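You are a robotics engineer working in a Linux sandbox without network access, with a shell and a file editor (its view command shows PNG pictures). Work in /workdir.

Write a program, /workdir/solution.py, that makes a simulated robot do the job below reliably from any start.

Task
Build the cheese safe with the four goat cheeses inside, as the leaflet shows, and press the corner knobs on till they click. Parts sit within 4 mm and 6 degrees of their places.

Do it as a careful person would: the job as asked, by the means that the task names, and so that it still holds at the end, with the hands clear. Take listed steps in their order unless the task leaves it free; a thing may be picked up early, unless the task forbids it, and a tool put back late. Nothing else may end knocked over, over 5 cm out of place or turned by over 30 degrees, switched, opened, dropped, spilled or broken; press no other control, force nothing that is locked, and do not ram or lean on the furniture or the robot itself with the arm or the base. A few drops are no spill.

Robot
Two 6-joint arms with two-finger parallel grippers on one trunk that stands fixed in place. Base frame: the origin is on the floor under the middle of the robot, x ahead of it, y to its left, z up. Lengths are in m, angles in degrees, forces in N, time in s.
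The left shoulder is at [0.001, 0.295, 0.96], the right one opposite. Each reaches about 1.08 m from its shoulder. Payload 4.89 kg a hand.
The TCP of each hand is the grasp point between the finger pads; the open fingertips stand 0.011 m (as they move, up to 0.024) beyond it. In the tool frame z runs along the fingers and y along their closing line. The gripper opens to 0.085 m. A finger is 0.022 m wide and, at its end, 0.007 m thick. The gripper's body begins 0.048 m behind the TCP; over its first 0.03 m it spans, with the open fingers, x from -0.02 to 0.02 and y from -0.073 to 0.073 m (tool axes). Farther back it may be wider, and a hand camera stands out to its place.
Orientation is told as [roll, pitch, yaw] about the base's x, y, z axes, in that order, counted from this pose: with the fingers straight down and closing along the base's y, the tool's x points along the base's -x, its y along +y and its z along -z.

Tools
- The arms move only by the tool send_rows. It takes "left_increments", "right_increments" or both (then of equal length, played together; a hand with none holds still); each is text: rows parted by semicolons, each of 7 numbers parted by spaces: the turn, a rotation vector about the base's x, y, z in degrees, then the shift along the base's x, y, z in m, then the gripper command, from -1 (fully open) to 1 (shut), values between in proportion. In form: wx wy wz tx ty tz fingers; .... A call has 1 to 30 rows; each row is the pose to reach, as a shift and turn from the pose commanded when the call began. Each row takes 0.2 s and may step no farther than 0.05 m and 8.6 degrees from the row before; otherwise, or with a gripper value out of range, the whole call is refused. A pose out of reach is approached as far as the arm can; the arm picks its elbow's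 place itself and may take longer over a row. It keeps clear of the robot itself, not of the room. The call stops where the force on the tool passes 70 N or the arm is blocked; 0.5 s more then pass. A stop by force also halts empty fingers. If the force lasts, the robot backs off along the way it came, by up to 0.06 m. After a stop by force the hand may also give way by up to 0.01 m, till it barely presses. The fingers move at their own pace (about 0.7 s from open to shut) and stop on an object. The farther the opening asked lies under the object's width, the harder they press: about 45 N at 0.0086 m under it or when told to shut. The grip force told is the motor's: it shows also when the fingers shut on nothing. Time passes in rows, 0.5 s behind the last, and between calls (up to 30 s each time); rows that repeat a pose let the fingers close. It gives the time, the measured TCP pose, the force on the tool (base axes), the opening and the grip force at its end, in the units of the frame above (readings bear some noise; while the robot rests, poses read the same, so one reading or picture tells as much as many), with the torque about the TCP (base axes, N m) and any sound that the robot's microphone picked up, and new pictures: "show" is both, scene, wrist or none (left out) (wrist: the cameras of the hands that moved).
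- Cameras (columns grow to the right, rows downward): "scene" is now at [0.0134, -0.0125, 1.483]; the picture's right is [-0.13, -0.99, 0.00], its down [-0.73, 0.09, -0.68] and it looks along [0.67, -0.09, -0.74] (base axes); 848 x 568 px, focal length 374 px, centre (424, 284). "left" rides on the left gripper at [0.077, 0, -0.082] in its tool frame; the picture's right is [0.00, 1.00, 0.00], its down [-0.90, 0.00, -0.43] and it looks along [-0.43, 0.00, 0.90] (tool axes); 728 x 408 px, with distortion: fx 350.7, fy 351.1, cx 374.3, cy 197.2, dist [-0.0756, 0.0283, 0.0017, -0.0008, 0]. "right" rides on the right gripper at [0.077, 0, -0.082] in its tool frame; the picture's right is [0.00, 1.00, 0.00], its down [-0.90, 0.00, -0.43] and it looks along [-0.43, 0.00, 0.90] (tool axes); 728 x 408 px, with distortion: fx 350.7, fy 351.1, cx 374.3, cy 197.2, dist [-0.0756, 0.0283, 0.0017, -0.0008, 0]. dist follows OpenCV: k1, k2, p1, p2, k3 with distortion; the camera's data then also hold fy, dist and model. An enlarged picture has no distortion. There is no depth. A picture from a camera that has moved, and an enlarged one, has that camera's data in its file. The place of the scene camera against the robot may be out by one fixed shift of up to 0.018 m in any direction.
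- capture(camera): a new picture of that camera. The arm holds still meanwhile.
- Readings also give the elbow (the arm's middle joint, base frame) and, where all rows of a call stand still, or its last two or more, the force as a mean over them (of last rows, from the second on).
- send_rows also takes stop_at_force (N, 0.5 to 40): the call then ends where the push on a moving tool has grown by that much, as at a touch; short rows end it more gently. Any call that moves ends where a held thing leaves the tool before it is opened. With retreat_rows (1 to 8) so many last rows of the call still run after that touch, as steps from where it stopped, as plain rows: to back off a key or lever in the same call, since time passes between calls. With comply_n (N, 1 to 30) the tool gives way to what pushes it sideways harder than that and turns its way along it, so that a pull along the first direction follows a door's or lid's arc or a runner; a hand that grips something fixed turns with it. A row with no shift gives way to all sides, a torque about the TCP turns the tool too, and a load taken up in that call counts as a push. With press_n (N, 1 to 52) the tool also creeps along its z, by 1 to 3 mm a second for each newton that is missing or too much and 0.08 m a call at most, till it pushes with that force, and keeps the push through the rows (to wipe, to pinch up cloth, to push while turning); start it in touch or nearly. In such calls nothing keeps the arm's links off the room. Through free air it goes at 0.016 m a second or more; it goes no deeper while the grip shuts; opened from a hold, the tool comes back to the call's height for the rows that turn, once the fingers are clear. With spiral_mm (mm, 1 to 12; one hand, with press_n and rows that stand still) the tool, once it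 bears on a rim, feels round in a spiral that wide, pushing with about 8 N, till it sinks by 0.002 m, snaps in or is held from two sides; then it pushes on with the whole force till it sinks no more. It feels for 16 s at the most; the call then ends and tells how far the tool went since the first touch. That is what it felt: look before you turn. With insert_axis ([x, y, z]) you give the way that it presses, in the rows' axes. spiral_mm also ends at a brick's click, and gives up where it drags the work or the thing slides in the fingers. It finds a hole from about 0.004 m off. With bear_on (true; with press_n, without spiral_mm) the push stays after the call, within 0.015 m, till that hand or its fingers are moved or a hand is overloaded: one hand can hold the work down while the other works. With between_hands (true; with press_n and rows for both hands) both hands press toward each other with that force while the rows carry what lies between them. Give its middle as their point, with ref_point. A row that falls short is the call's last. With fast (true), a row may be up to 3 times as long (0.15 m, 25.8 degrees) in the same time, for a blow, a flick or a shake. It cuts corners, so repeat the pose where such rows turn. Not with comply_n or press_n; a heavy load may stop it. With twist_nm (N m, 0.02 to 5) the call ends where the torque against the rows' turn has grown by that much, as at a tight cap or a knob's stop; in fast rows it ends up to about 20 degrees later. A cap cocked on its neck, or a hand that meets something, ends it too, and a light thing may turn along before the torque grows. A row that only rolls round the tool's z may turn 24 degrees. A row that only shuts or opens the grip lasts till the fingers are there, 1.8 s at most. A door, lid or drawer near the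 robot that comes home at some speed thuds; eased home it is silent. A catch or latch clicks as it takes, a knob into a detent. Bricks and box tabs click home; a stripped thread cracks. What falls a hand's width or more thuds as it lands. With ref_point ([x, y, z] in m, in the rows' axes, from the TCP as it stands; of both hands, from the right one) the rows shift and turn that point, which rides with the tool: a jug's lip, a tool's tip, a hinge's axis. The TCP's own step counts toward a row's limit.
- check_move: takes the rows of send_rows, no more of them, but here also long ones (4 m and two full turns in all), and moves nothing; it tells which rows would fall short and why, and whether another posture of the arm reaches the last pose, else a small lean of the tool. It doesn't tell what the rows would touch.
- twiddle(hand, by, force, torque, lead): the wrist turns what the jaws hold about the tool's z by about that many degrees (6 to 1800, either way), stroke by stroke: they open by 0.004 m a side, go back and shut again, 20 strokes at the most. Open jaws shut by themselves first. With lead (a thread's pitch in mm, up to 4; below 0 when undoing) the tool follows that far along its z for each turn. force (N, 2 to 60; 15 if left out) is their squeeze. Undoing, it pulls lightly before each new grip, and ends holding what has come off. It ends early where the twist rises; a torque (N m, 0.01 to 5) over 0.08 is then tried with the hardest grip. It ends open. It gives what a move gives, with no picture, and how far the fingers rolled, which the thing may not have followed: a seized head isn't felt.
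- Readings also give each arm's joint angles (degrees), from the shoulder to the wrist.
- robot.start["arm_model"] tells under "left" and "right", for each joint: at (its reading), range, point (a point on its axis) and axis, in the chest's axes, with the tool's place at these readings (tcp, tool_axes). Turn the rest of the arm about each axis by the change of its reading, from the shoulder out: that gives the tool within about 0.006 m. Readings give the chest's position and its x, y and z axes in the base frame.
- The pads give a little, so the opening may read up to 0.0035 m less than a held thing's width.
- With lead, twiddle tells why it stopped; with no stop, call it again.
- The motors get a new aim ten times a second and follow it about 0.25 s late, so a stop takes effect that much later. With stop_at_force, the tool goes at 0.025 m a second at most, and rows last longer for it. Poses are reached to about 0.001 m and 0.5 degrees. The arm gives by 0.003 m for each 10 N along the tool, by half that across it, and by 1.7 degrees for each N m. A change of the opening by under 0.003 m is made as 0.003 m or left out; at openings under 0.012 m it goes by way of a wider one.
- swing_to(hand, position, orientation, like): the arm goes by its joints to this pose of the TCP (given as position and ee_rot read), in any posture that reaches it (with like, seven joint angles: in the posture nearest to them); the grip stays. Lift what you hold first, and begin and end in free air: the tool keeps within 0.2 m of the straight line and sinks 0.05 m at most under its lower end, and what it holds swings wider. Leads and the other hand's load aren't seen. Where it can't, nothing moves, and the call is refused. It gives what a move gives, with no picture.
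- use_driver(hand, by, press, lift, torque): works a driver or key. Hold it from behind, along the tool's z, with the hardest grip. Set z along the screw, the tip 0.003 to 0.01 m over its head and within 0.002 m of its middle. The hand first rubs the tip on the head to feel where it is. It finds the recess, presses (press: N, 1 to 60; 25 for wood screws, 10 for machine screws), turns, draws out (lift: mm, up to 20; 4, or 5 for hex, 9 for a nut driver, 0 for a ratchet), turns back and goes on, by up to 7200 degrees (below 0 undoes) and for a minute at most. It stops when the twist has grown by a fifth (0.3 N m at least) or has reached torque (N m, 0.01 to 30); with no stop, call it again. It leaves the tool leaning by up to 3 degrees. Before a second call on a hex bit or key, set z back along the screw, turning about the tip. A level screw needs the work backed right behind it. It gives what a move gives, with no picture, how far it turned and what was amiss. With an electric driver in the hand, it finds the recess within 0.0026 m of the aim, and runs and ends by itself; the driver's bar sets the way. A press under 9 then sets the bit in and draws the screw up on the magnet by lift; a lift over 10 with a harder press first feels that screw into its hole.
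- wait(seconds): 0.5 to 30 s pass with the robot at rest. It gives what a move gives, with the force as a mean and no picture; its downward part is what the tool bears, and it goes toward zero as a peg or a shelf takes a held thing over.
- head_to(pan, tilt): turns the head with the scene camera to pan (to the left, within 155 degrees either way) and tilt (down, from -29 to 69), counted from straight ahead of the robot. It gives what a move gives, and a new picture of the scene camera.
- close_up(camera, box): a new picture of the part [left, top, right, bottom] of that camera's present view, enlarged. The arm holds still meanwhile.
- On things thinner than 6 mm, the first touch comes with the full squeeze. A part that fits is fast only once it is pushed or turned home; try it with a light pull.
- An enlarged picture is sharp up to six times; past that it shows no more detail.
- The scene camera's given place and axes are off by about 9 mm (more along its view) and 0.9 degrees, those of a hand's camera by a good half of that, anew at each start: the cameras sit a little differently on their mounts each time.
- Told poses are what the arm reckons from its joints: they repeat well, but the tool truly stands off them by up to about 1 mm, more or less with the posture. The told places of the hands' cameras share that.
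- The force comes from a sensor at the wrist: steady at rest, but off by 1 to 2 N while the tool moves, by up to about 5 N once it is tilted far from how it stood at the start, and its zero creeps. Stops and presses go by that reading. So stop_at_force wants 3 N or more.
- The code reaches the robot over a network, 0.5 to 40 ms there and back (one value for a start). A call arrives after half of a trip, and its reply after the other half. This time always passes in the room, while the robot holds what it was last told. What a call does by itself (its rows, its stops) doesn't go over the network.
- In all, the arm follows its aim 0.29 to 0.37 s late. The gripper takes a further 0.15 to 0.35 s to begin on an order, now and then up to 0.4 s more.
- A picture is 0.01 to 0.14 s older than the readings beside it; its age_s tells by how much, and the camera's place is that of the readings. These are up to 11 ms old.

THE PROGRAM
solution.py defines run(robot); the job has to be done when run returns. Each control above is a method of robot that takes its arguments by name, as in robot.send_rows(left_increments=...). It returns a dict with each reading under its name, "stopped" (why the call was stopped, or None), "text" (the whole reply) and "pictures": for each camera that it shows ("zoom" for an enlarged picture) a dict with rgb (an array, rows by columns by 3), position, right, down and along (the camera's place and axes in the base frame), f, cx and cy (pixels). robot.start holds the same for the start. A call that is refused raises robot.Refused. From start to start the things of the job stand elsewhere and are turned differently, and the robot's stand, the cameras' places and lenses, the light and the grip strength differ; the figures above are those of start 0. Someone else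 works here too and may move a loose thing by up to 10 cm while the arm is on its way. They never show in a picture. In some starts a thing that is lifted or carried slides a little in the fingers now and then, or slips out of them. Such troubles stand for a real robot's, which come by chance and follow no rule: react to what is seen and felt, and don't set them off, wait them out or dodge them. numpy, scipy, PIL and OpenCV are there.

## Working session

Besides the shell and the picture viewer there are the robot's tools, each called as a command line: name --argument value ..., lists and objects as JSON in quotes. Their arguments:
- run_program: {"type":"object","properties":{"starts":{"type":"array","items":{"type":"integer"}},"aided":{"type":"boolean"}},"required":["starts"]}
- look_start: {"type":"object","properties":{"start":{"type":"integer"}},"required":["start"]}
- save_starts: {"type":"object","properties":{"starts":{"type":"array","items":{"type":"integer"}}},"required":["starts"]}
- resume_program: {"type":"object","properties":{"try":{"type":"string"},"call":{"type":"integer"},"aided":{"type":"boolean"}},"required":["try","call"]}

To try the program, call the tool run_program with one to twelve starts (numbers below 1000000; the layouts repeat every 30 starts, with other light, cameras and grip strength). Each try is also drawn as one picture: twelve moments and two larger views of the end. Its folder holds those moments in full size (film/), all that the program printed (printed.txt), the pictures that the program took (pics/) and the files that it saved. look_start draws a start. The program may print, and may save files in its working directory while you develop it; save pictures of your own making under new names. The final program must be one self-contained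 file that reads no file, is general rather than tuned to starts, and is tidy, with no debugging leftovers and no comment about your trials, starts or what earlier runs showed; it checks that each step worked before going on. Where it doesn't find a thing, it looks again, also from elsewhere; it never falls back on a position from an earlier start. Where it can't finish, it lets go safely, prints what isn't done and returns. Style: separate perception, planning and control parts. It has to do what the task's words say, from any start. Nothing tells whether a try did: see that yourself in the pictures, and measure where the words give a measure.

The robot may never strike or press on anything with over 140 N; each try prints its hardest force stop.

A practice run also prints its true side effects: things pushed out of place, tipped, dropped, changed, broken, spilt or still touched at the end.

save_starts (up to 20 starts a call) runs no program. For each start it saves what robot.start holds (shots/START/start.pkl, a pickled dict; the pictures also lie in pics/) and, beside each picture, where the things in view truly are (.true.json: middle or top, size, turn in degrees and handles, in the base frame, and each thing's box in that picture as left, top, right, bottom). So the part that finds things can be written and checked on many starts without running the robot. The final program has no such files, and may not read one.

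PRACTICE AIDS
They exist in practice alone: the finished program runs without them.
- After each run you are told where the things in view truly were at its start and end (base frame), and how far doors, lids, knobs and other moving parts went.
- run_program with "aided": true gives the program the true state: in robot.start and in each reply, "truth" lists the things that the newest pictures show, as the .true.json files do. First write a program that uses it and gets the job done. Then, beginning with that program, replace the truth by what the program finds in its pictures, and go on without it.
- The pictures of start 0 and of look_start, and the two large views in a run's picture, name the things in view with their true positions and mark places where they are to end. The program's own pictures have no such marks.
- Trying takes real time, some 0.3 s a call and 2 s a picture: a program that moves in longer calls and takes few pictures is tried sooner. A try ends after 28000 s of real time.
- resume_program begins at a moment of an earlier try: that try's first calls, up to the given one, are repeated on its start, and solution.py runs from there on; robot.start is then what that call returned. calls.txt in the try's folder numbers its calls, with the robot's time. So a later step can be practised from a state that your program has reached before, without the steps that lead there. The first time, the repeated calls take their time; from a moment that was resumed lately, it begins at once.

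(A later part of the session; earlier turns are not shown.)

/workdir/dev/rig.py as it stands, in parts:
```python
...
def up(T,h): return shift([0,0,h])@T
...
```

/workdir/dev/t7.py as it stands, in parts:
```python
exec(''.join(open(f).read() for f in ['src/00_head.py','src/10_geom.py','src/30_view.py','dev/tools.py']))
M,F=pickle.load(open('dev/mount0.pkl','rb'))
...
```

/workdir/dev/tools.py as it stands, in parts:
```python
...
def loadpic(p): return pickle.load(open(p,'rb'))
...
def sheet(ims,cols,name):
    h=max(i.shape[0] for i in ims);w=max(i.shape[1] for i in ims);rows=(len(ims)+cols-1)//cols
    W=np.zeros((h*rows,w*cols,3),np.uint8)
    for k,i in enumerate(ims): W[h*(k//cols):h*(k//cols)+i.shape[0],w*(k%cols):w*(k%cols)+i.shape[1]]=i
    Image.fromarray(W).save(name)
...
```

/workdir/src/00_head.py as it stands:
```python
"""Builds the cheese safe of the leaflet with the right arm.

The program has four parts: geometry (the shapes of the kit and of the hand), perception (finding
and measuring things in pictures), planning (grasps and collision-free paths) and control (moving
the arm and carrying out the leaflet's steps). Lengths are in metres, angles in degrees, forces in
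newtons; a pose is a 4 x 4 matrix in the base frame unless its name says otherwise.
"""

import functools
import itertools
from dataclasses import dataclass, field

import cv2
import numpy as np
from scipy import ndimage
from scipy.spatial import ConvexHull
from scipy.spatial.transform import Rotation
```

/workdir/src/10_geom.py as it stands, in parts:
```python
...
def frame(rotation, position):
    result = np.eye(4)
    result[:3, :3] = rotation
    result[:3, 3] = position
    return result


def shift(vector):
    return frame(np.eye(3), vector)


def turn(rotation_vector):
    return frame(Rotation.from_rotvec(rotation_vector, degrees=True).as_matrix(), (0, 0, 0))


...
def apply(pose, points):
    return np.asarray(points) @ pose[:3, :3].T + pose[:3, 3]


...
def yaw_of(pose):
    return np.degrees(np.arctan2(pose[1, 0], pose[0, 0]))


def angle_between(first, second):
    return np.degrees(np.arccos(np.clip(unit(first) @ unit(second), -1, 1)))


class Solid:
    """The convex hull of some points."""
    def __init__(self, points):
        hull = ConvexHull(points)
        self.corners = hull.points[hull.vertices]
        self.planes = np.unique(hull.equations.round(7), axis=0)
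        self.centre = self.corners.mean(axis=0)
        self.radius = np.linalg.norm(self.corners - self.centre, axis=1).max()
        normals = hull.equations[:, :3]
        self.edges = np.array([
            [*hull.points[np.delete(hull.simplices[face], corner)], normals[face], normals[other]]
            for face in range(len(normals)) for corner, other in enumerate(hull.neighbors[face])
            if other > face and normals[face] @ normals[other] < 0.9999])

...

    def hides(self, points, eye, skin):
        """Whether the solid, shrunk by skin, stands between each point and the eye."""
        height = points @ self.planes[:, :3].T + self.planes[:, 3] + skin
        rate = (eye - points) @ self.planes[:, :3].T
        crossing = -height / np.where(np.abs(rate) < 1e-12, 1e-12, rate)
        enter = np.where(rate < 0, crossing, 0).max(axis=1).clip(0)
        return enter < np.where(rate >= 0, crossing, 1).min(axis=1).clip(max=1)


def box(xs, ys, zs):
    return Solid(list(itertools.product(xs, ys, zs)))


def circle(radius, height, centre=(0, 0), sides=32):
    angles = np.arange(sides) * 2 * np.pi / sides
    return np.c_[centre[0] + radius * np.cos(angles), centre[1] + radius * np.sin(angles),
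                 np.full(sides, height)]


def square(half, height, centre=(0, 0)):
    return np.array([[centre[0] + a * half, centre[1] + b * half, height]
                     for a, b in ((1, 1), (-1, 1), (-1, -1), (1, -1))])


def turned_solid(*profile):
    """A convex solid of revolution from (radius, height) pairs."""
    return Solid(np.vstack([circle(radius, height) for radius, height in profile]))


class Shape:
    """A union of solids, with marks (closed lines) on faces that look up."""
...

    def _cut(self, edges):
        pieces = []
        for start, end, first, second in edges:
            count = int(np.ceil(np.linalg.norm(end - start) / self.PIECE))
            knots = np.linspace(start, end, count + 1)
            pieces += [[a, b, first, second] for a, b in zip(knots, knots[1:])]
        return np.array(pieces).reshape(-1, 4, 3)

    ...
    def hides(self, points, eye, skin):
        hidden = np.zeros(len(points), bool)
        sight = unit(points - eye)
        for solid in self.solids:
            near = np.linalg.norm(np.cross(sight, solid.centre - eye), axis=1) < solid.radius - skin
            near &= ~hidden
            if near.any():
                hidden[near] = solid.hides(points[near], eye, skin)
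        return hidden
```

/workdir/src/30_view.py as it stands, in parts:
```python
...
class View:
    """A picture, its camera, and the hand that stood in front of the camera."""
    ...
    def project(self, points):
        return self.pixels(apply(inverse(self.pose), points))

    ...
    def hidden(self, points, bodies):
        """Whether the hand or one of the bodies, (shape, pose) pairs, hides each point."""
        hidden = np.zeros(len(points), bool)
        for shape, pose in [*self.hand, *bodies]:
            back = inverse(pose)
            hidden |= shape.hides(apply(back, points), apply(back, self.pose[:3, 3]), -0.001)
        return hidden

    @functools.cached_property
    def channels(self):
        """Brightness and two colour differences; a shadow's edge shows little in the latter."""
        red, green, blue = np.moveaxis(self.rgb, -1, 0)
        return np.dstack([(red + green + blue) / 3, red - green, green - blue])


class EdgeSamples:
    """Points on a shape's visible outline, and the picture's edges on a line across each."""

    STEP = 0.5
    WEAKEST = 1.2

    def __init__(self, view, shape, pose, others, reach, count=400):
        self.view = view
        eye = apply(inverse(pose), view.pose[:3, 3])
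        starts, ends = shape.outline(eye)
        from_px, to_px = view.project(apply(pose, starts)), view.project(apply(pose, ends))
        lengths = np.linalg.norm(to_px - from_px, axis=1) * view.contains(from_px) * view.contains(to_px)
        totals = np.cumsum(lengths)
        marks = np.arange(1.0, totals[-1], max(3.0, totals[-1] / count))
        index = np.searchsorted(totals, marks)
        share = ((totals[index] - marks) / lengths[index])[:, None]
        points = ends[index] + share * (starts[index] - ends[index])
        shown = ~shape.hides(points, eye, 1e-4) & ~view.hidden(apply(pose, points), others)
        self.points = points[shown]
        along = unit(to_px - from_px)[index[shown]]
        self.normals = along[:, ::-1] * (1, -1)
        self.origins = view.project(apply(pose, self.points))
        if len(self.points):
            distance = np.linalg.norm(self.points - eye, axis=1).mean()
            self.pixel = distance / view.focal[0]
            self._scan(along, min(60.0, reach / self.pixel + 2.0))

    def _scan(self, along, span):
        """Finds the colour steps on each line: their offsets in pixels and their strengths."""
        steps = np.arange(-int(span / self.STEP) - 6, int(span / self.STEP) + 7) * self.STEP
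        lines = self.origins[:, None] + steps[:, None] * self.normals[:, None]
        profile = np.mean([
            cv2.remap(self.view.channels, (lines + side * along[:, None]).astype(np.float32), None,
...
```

View /workdir/view/m1.png

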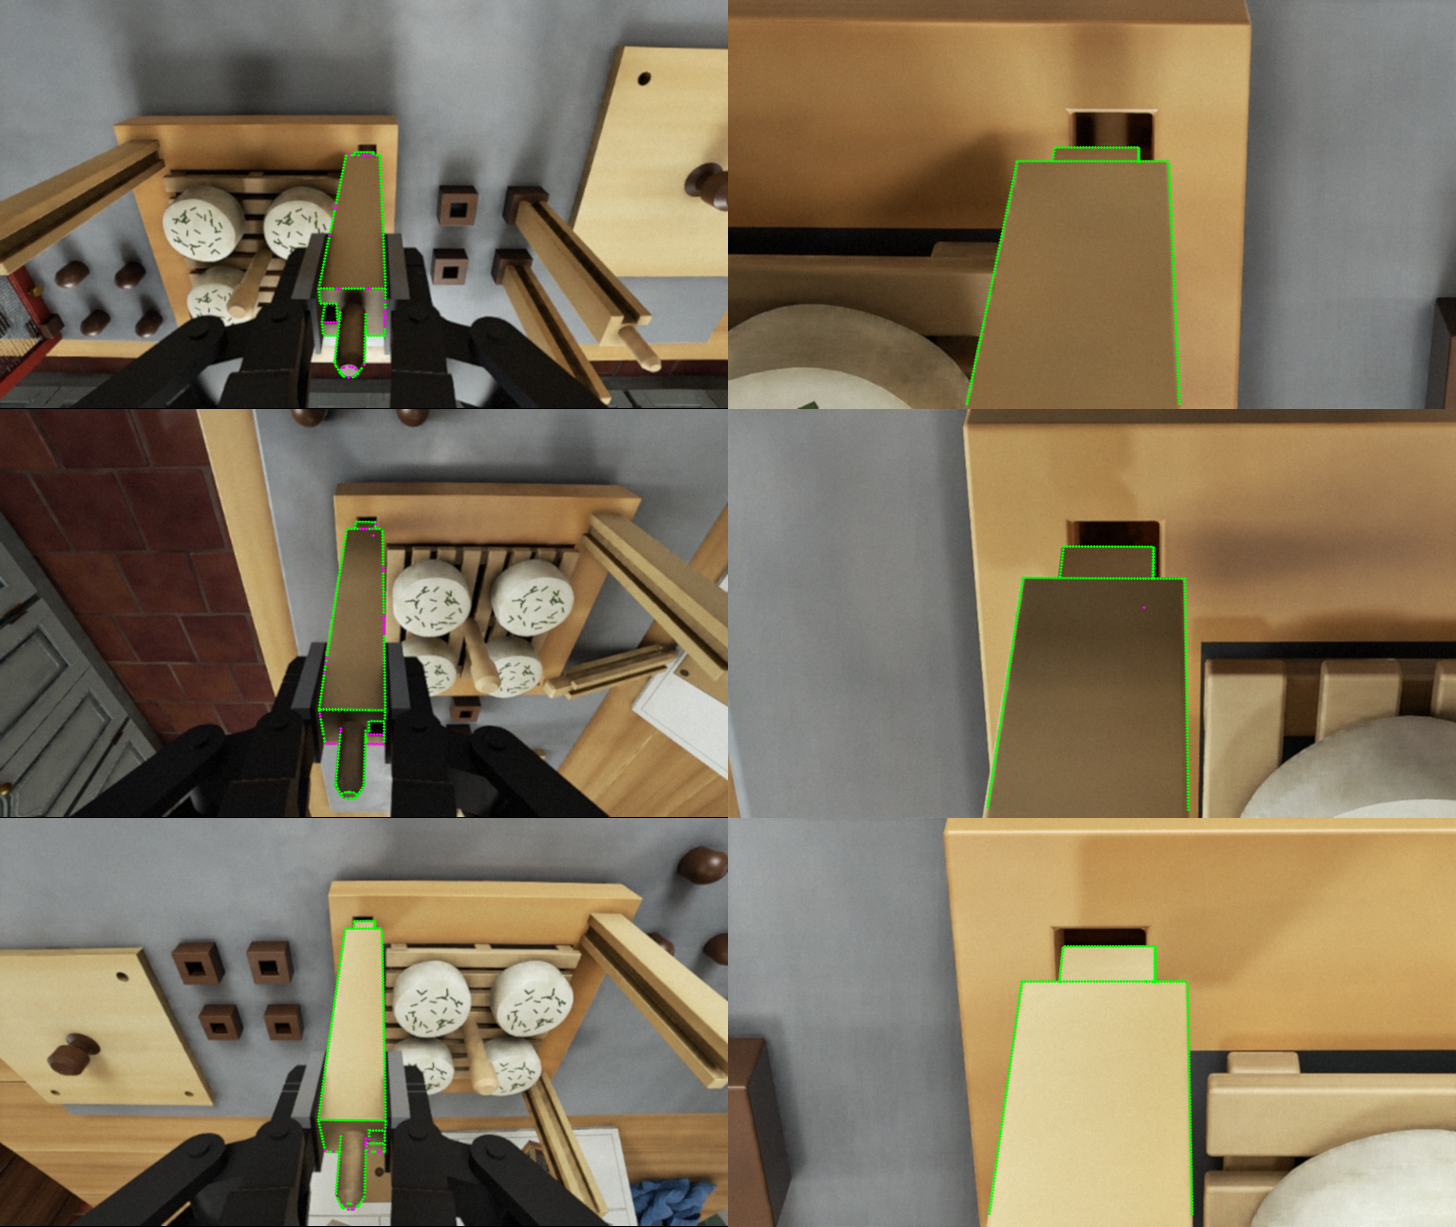

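```bash
cd /workdir; python - <<'E'
import re
s=open('src/10_geom.py').read()
s=s.replace('''def circle(radius, height, centre=(0, 0), sides=32):''','''def block(half_x, half_y, bottom, top):
    return box((-half_x, half_x), (-half_y, half_y), (bottom, top))


def circle(radius, height, centre=(0, 0), sides=32):''')
s=s.replace('''def turned_solid(*profile):
    """A convex solid of revolution from (radius, height) pairs."""
    return Solid(np.vstack([circle(radius, height) for radius, height in profile]))
''','''def turned_solid(*profile, sides=32):
    """A convex solid of revolution from (radius, height) pairs."""
    return Solid(np.vstack([circle(radius, height, sides=sides) for radius, height in profile]))


def peg(radius, bottom, top):
    return turned_solid((radius, bottom), (radius, top), sides=16)
''')
s=s.replace('''        self.corners = hull.points[hull.vertices]
''','''        self.corners = hull.points[hull.vertices]
        self.triangles = hull.points[hull.simplices]
''')
s=s.replace('''    def _cut(self, edges):''','''    def moved(self, pose):
        return Shape([Solid(apply(pose, solid.corners)) for solid in self.solids],
                     [apply(pose, mark) for mark in self.marks])

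    def __add__(self, other):
        return Shape([*self.solids, *other.solids], [*self.marks, *other.marks])

    @functools.cached_property
    def skin(self):
        """Points all over the surface, corners first; the larger a solid, the wider apart."""
        points = []
        for solid in self.solids:
            pitch = np.clip(solid.radius / 3, 0.006, 0.014)
            shares = np.linspace(0, 1, int(4 * solid.radius / pitch) + 2)
            weights = np.array([[a, b, 1 - a - b] for a in shares for b in shares if a + b < 1.0001])
            cloud = np.vstack([solid.corners, (weights @ solid.triangles).reshape(-1, 3)])
            first = np.unique(np.round(cloud / pitch), axis=0, return_index=True)[1]
            points.append(cloud[np.union1d(first, np.arange(len(solid.corners)))])
        return np.vstack(points)

    def _cut(self, edges):''')
s=s.replace('''def angle_between(first, second):''','''def levelled(pose):
    return shift(pose[:3, 3]) @ turn(yaw_of(pose) * Z)


def distance(first, second):
    return np.linalg.norm(first[:3, 3] - second[:3, 3])


def angle_between(first, second):''')
s=s.replace("def hides(self, points, eye, skin)","def hides(self, points, eye, inset)").replace("shrunk by skin","shrunk by inset").replace("self.planes[:, 3] + skin","self.planes[:, 3] + inset").replace("solid.radius - skin","solid.radius - inset").replace("eye, skin)","eye, inset)")
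open('src/10_geom.py','w').write(s)
E
cat > src/20_kit.py <<'E'
@dataclass(frozen=True)
class Hold:
    """How the fingers take a part. Heights count from the part's underside."""

    height: float   # middle of the stretch that the pads close on
    depth: float    # how far the fingertips reach past that
    lowest: float   # no fingertip goes lower
    width: float    # the part's width between the pads
    opening: float  # the opening to come and go with
    squeeze: float  # the opening asked for while holding
    step: float     # degrees between the directions in which the fingers may close


@dataclass(frozen=True, eq=False)
class Kind:
    """A sort of part. Its frame lies in the middle of its underside, with z up."""

    name: str
    shape: Shape         # as the cameras see it
    body: Shape          # a simpler form, to keep clear of
    colours: dict        # the colour of its section at some heights
    symmetry: float      # it is the same after this turn; 0 if it is round
    slots: tuple = ()    # its places in the safe, in the floor's frame
    hold: Hold = None
    lookalike: float = 0  # it looks much the same after this turn
    stand: Shape = None  # what props it up on the board
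    travel: float = 0    # the way from where it can first touch the safe to its place
    force: float = 4     # the push that seats it


CORNERS = ((-1, -1), (1, -1), (1, 1), (-1, 1))
POST_PITCH = 0.075
FLOOR_TOP, SLATE_TOP, RACK_TOP, WALL_TOP, ROOF_TOP, PIN_TOP = 0.03, 0.0305, 0.0415, 0.147, 0.157, 0.168


def on_each_side(offset):
    """A place at the front of the safe, and the same at its right, back and left."""
    return tuple(turn(angle * Z) @ shift(offset) for angle in (0, 90, 180, 270))


def in_each_corner(pitch, height):
    return tuple(shift((a * pitch, b * pitch, height)) for a, b in CORNERS)


def describe_floor():
    plate = block(0.095, 0.095, 0, FLOOR_TOP)
    holes = [square(0.0061, FLOOR_TOP, (a * POST_PITCH, b * POST_PITCH)) for a, b in CORNERS]
    return Kind("floor", Shape([plate], [square(0.063, SLATE_TOP), *holes]),
                Shape([plate, block(0.063, 0.063, FLOOR_TOP, SLATE_TOP)]),
                {0.029: "wood", 0.0303: "slate"}, symmetry=90)


def describe_rack():
    slats = [box((-0.062, 0.062), (y - 0.0055, y + 0.0055), (0.007, 0.011))
             for y in np.linspace(-0.0565, 0.0565, 8)]
    handle = [turned_solid((0.006, 0.011), (0.006, 0.05)),
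              turned_solid((0.006, 0.05), (0.008, 0.057), (0.008, 0.0666), (0.004, 0.069))]
    return Kind("rack", Shape(slats + handle),
                Shape([block(0.062, 0.062, 0, 0.011), peg(0.008, 0.011, 0.069)]),
                {0.009: "wood"}, symmetry=180, lookalike=90, slots=(shift(SLATE_TOP * Z),),
                hold=Hold(0.062, 0.012, 0.02, 0.016, 0.04, 0.0, 15))


def describe_cheese():
    wheel = turned_solid((0.0232, 0), (0.025, 0.005), (0.025, 0.017), (0.0232, 0.022))
    return Kind("cheese", Shape([wheel]), Shape([peg(0.025, 0, 0.022)]), {0.015: "white"}, symmetry=0,
                slots=in_each_corner(0.033, RACK_TOP), force=3,
                hold=Hold(0.012, 0.008, 0.004, 0.0496, 0.062, 0.0484, 15))


def describe_post():
    """The grooves face +x and +y."""
    span = (0.019, 0.136)
    column = [box((-0.01, 0.005), (-0.01, 0.005), span), box((0.005, 0.01), (-0.01, -0.004), span),
              box((-0.01, -0.004), (0.005, 0.01), span), box((0.004, 0.01), (0.004, 0.01), span)]
    tenon = Solid(np.vstack([square(0.0045, 0), square(0.006, 0.003), square(0.006, 0.019)]))
    pin = turned_solid((0.004, 0.136), (0.004, 0.154), (0.00225, 0.157))
    return Kind("post", Shape([*column, tenon, pin]),
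                Shape([block(0.01, 0.01, *span), block(0.006, 0.006, 0, 0.019), peg(0.004, 0.136, 0.157)]),
                {0.04: "wood", 0.07: "wood", 0.1: "wood", 0.13: "wood", 0.15: "wood"},
                symmetry=360, lookalike=90, slots=on_each_side((-POST_PITCH, -POST_PITCH, 0.011)),
                hold=Hold(0.122, 0.013, 0.03, 0.02, 0.036, 0.0, 90),
                stand=Shape([block(0.015, 0.015, 0, 0.016)]), travel=0.019, force=8)


def describe_panel(name, colour, slots, symmetry, trim=()):
    """The panel runs along x, and -y is its outer side."""
    rails = [block(0.056, 0.0035, 0, 0.012), block(0.056, 0.0035, 0.105, 0.117)]
    stiles = [Solid([[side * x, face * (0.0035 - bevel), z] for face in (-1, 1)
                     for z, bevel in ((0, 0.0015), (0.003, 0), (0.114, 0), (0.117, 0.0015))
                     for x in (0.056, 0.0693 - bevel)]) for side in (-1, 1)]
    clips = [box((x - 0.01, x + 0.01), (-0.01, 0.01), (0, 0.013)) for x in (-0.05, 0.05)]
    return Kind(name, Shape([*rails, *stiles, *trim]), Shape([block(0.0693, 0.0035, 0, 0.117), *trim[1:]]),
                {0.006: colour, 0.108: colour, 0.114: colour}, symmetry, slots, lookalike=180,
                hold=Hold(0.111, 0.012, 0.03, 0.007, 0.026, 0.0, 180), stand=Shape(clips),
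                travel=WALL_TOP - FLOOR_TOP, force=8)


def describe_roof():
    plate = block(0.095, 0.095, 0, 0.01)
    handle = [turned_solid((0.009, 0.01), (0.009, 0.02)),
              turned_solid((0.009, 0.02), (0.014, 0.024), (0.014, 0.036), (0.009, 0.04))]
    holes = [circle(0.0046, 0.01, (a * POST_PITCH, b * POST_PITCH), 16) for a, b in CORNERS]
    return Kind("roof", Shape([plate, *handle], [circle(0.015, 0.01), *holes]),
                Shape([plate, peg(0.014, 0.01, 0.04)]), {0.009: "wood", 0.03: "brown"}, symmetry=90,
                slots=(shift(WALL_TOP * Z),), hold=Hold(0.03, 0.01, 0.014, 0.028, 0.05, 0.0, 5),
                travel=PIN_TOP - WALL_TOP, force=10)


def describe_knob():
    dome = [(0.00985 * np.cos(angle), 0.012 + 0.011 * np.sin(angle))
            for angle in np.radians((0, 18, 36, 54, 72, 85))]
    return Kind("knob", Shape([turned_solid((0.00985, 0), *dome)]), Shape([peg(0.01, 0, 0.023)]),
                {0.006: "brown", 0.014: "brown"}, symmetry=0, slots=in_each_corner(POST_PITCH, ROOF_TOP),
                hold=Hold(0.008, 0.005, 0.003, 0.0197, 0.038, 0.0, 15), travel=PIN_TOP - ROOF_TOP, force=30)


LABEL = box((-0.031, 0.031), (-0.0038, -0.003), (0.106, 0.116))
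CATCH = box((-0.004, 0.004), (-0.0135, -0.003), (0.002, 0.01))
WALLS = on_each_side((0, -POST_PITCH, FLOOR_TOP))

FLOOR = describe_floor()
RACK = describe_rack()
CHEESE = describe_cheese()
POST = describe_post()
PANEL = describe_panel("gauze panel", "green", WALLS[1:], 180)
FRONT = describe_panel("front panel", "red", WALLS[:1], 360, (LABEL, CATCH))
ROOF = describe_roof()
KNOB = describe_knob()
LEAFLET_STEPS = (RACK, CHEESE, POST, PANEL, FRONT, ROOF, KNOB)

DOWN = turn(180 * Y)
FULL_OPENING = 0.085
FINGER_HALF_WIDTH = 0.011


def fingertip(opening):
    """How far the fingertips stand beyond the tool's centre; they move on an arc."""
    return np.sqrt(0.0575 ** 2 - (opening / 2 - 0.0055) ** 2) - 0.033


@functools.lru_cache(maxsize=None)
def fingers(opening):
    """The two fingers in the tool's frame: pad, finger and links of each."""
    tip, inner = fingertip(opening), opening / 2
    pad = [(FINGER_HALF_WIDTH, inner + y, tip + z) for y in (0, 0.007) for z in (0, -0.0375)]
    finger = [(x, inner + y, tip + z) for x, y, z in (
        (0.008, 0.007, -0.008), (0.008, 0.013, -0.016), (0.0135, 0.001, -0.039), (0.0135, 0.013, -0.039),
        (0.0135, 0.031, -0.047), (0.0135, 0.031, -0.058), (0.0135, 0.001, -0.058))]
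    links = [(0.02, y, z) for y, z in ((inner + 0.003, tip - 0.04), (inner + 0.013, tip - 0.042),
                                       (inner + 0.013, tip - 0.05), (0.021, -0.08), (0.006, -0.08),
                                       (0.006, -0.072))]
    return Shape([Solid([(a * x, side * y, z) for a in (-1, 1) for x, y, z in piece])
                  for side in (-1, 1) for piece in (pad, finger, links)])


@functools.lru_cache(maxsize=None)
def hand(opening):
    """The whole hand in the tool's frame: fingers, palm, body and camera."""
    camera = apply(shift((0.077, 0, -0.082)) @ turn(-25.4 * Y), block(0.022, 0.026, -0.032, 0.004).corners)
    return fingers(opening) + Shape([block(0.02, 0.04, -0.08, -0.048), peg(0.04, -0.15, -0.075), Solid(camera)])


E
python - <<'E'
s=open('/workdir/src/30_view.py').read()
a=s.index('    @functools.cached_property\n    def channels')
b=s.index('class EdgeSamples')
s=s[:b].rstrip()+'''

    @functools.cached_property
    def uncovered(self):
        """1 where the picture shows the room, 0 where it shows the hand."""
        mask = np.ones(self.rgb.shape[:2], np.float32)
        for shape, pose in self.hand:
            for solid in shape.solids:
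                pixels = self.project(apply(pose, solid.corners)).round().astype(np.int32)
                cv2.fillConvexPoly(mask, cv2.convexHull(pixels), 0)
        return cv2.erode(mask, np.ones((7, 7)))

    @functools.cached_property
    def colours(self):
        """For each of the kit's colours, how well each pixel matches it (0 to 1)."""
        rgb = cv2.GaussianBlur(self.rgb, (0, 0), 0.8) + 4
        brightest = rgb.max(axis=2)
        grey = (rgb.min(axis=2) > 0.8 * brightest) & (brightest > 85) & (brightest < 215) & (self.uncovered > 0)
        red, green, blue = np.moveaxis(rgb / (np.median(rgb[grey], axis=0) if grey.any() else 140), -1, 0)
        light = (red + green + blue) / 3
        warmth = (red - blue) / (red + blue)
        greenness = green / red

        def rising(value, low, high):
            return np.clip((value - low) / (high - low), 0, 1).astype(np.float32)

        neutral = rising(np.abs(warmth), 0.13, 0.07) * rising(np.abs(greenness - 1), 0.16, 0.08)
        return {
            "grey": neutral * rising(light, 0.55, 0.7) * rising(light, 1.45, 1.25),
            "white": neutral * rising(light, 1.05, 1.25),
            "slate": neutral * rising(light, 0.9, 0.7),
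            "wood": rising(warmth, 0.06, 0.14) * rising(greenness, 0.6, 0.7) * rising(light, 0.5, 0.7),
            "brown": rising(warmth, 0.06, 0.14) * rising(greenness, 0.45, 0.55) * rising(light, 0.75, 0.55),
            "green": rising(greenness, 1.08, 1.2),
            "red": rising(greenness, 0.65, 0.5),
        }


'''+s[b:]
open('/workdir/src/30_view.py','w').write(s)
E
cat > dev/t8.py <<'E'
exec(''.join(open(f).read() for f in ['src/00_head.py','src/10_geom.py','src/20_kit.py','src/30_view.py','dev/tools.py']))
PAL=dict(grey=(128,128,128),white=(255,255,255),slate=(0,0,200),wood=(255,220,0),brown=(160,60,160),green=(0,220,0),red=(255,0,0))
def classim(v):
    im=sum(v.colours[k][...,None]*np.array(c) for k,c in PAL.items())*v.uncovered[...,None]
    return im.clip(0,255).astype(np.uint8)
def wview(p,M=np.eye(4)):
    p=loadpic(p)
    T=p['tool'] if 'tool' in p else frame(Rotation.from_euler('xyz',p['rot'],degrees=True).as_matrix(),p['tcp'])@DOWN
    return View(p,M,[(fingers(round(p.get('width',0.085),3)),T)])
if __name__=='__main__':
    ims=[]
    for s in (101,102,103,104,105,106):
        for n in ('s1','s2','ch3'): ims.append(cv2.resize(classim(wview(f'runs/006_start{s}/{n}.pkl')),None,fx=.7,fy=.7,interpolation=cv2.INTER_AREA))
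        ims.append(cv2.resize(classim(View(loadpic(f'runs/006_start{s}/scene.pkl')))[100:385,250:700],None,fx=1,fy=1))
    sheet(ims,4,'view/m1.png')
    print(len(hand(0.04).skin),[len(k.body.skin) for k in LEAFLET_STEPS])
E
python dev/t8.py
```

```text
667 [236, 98, 158, 103, 130, 556, 90]
```

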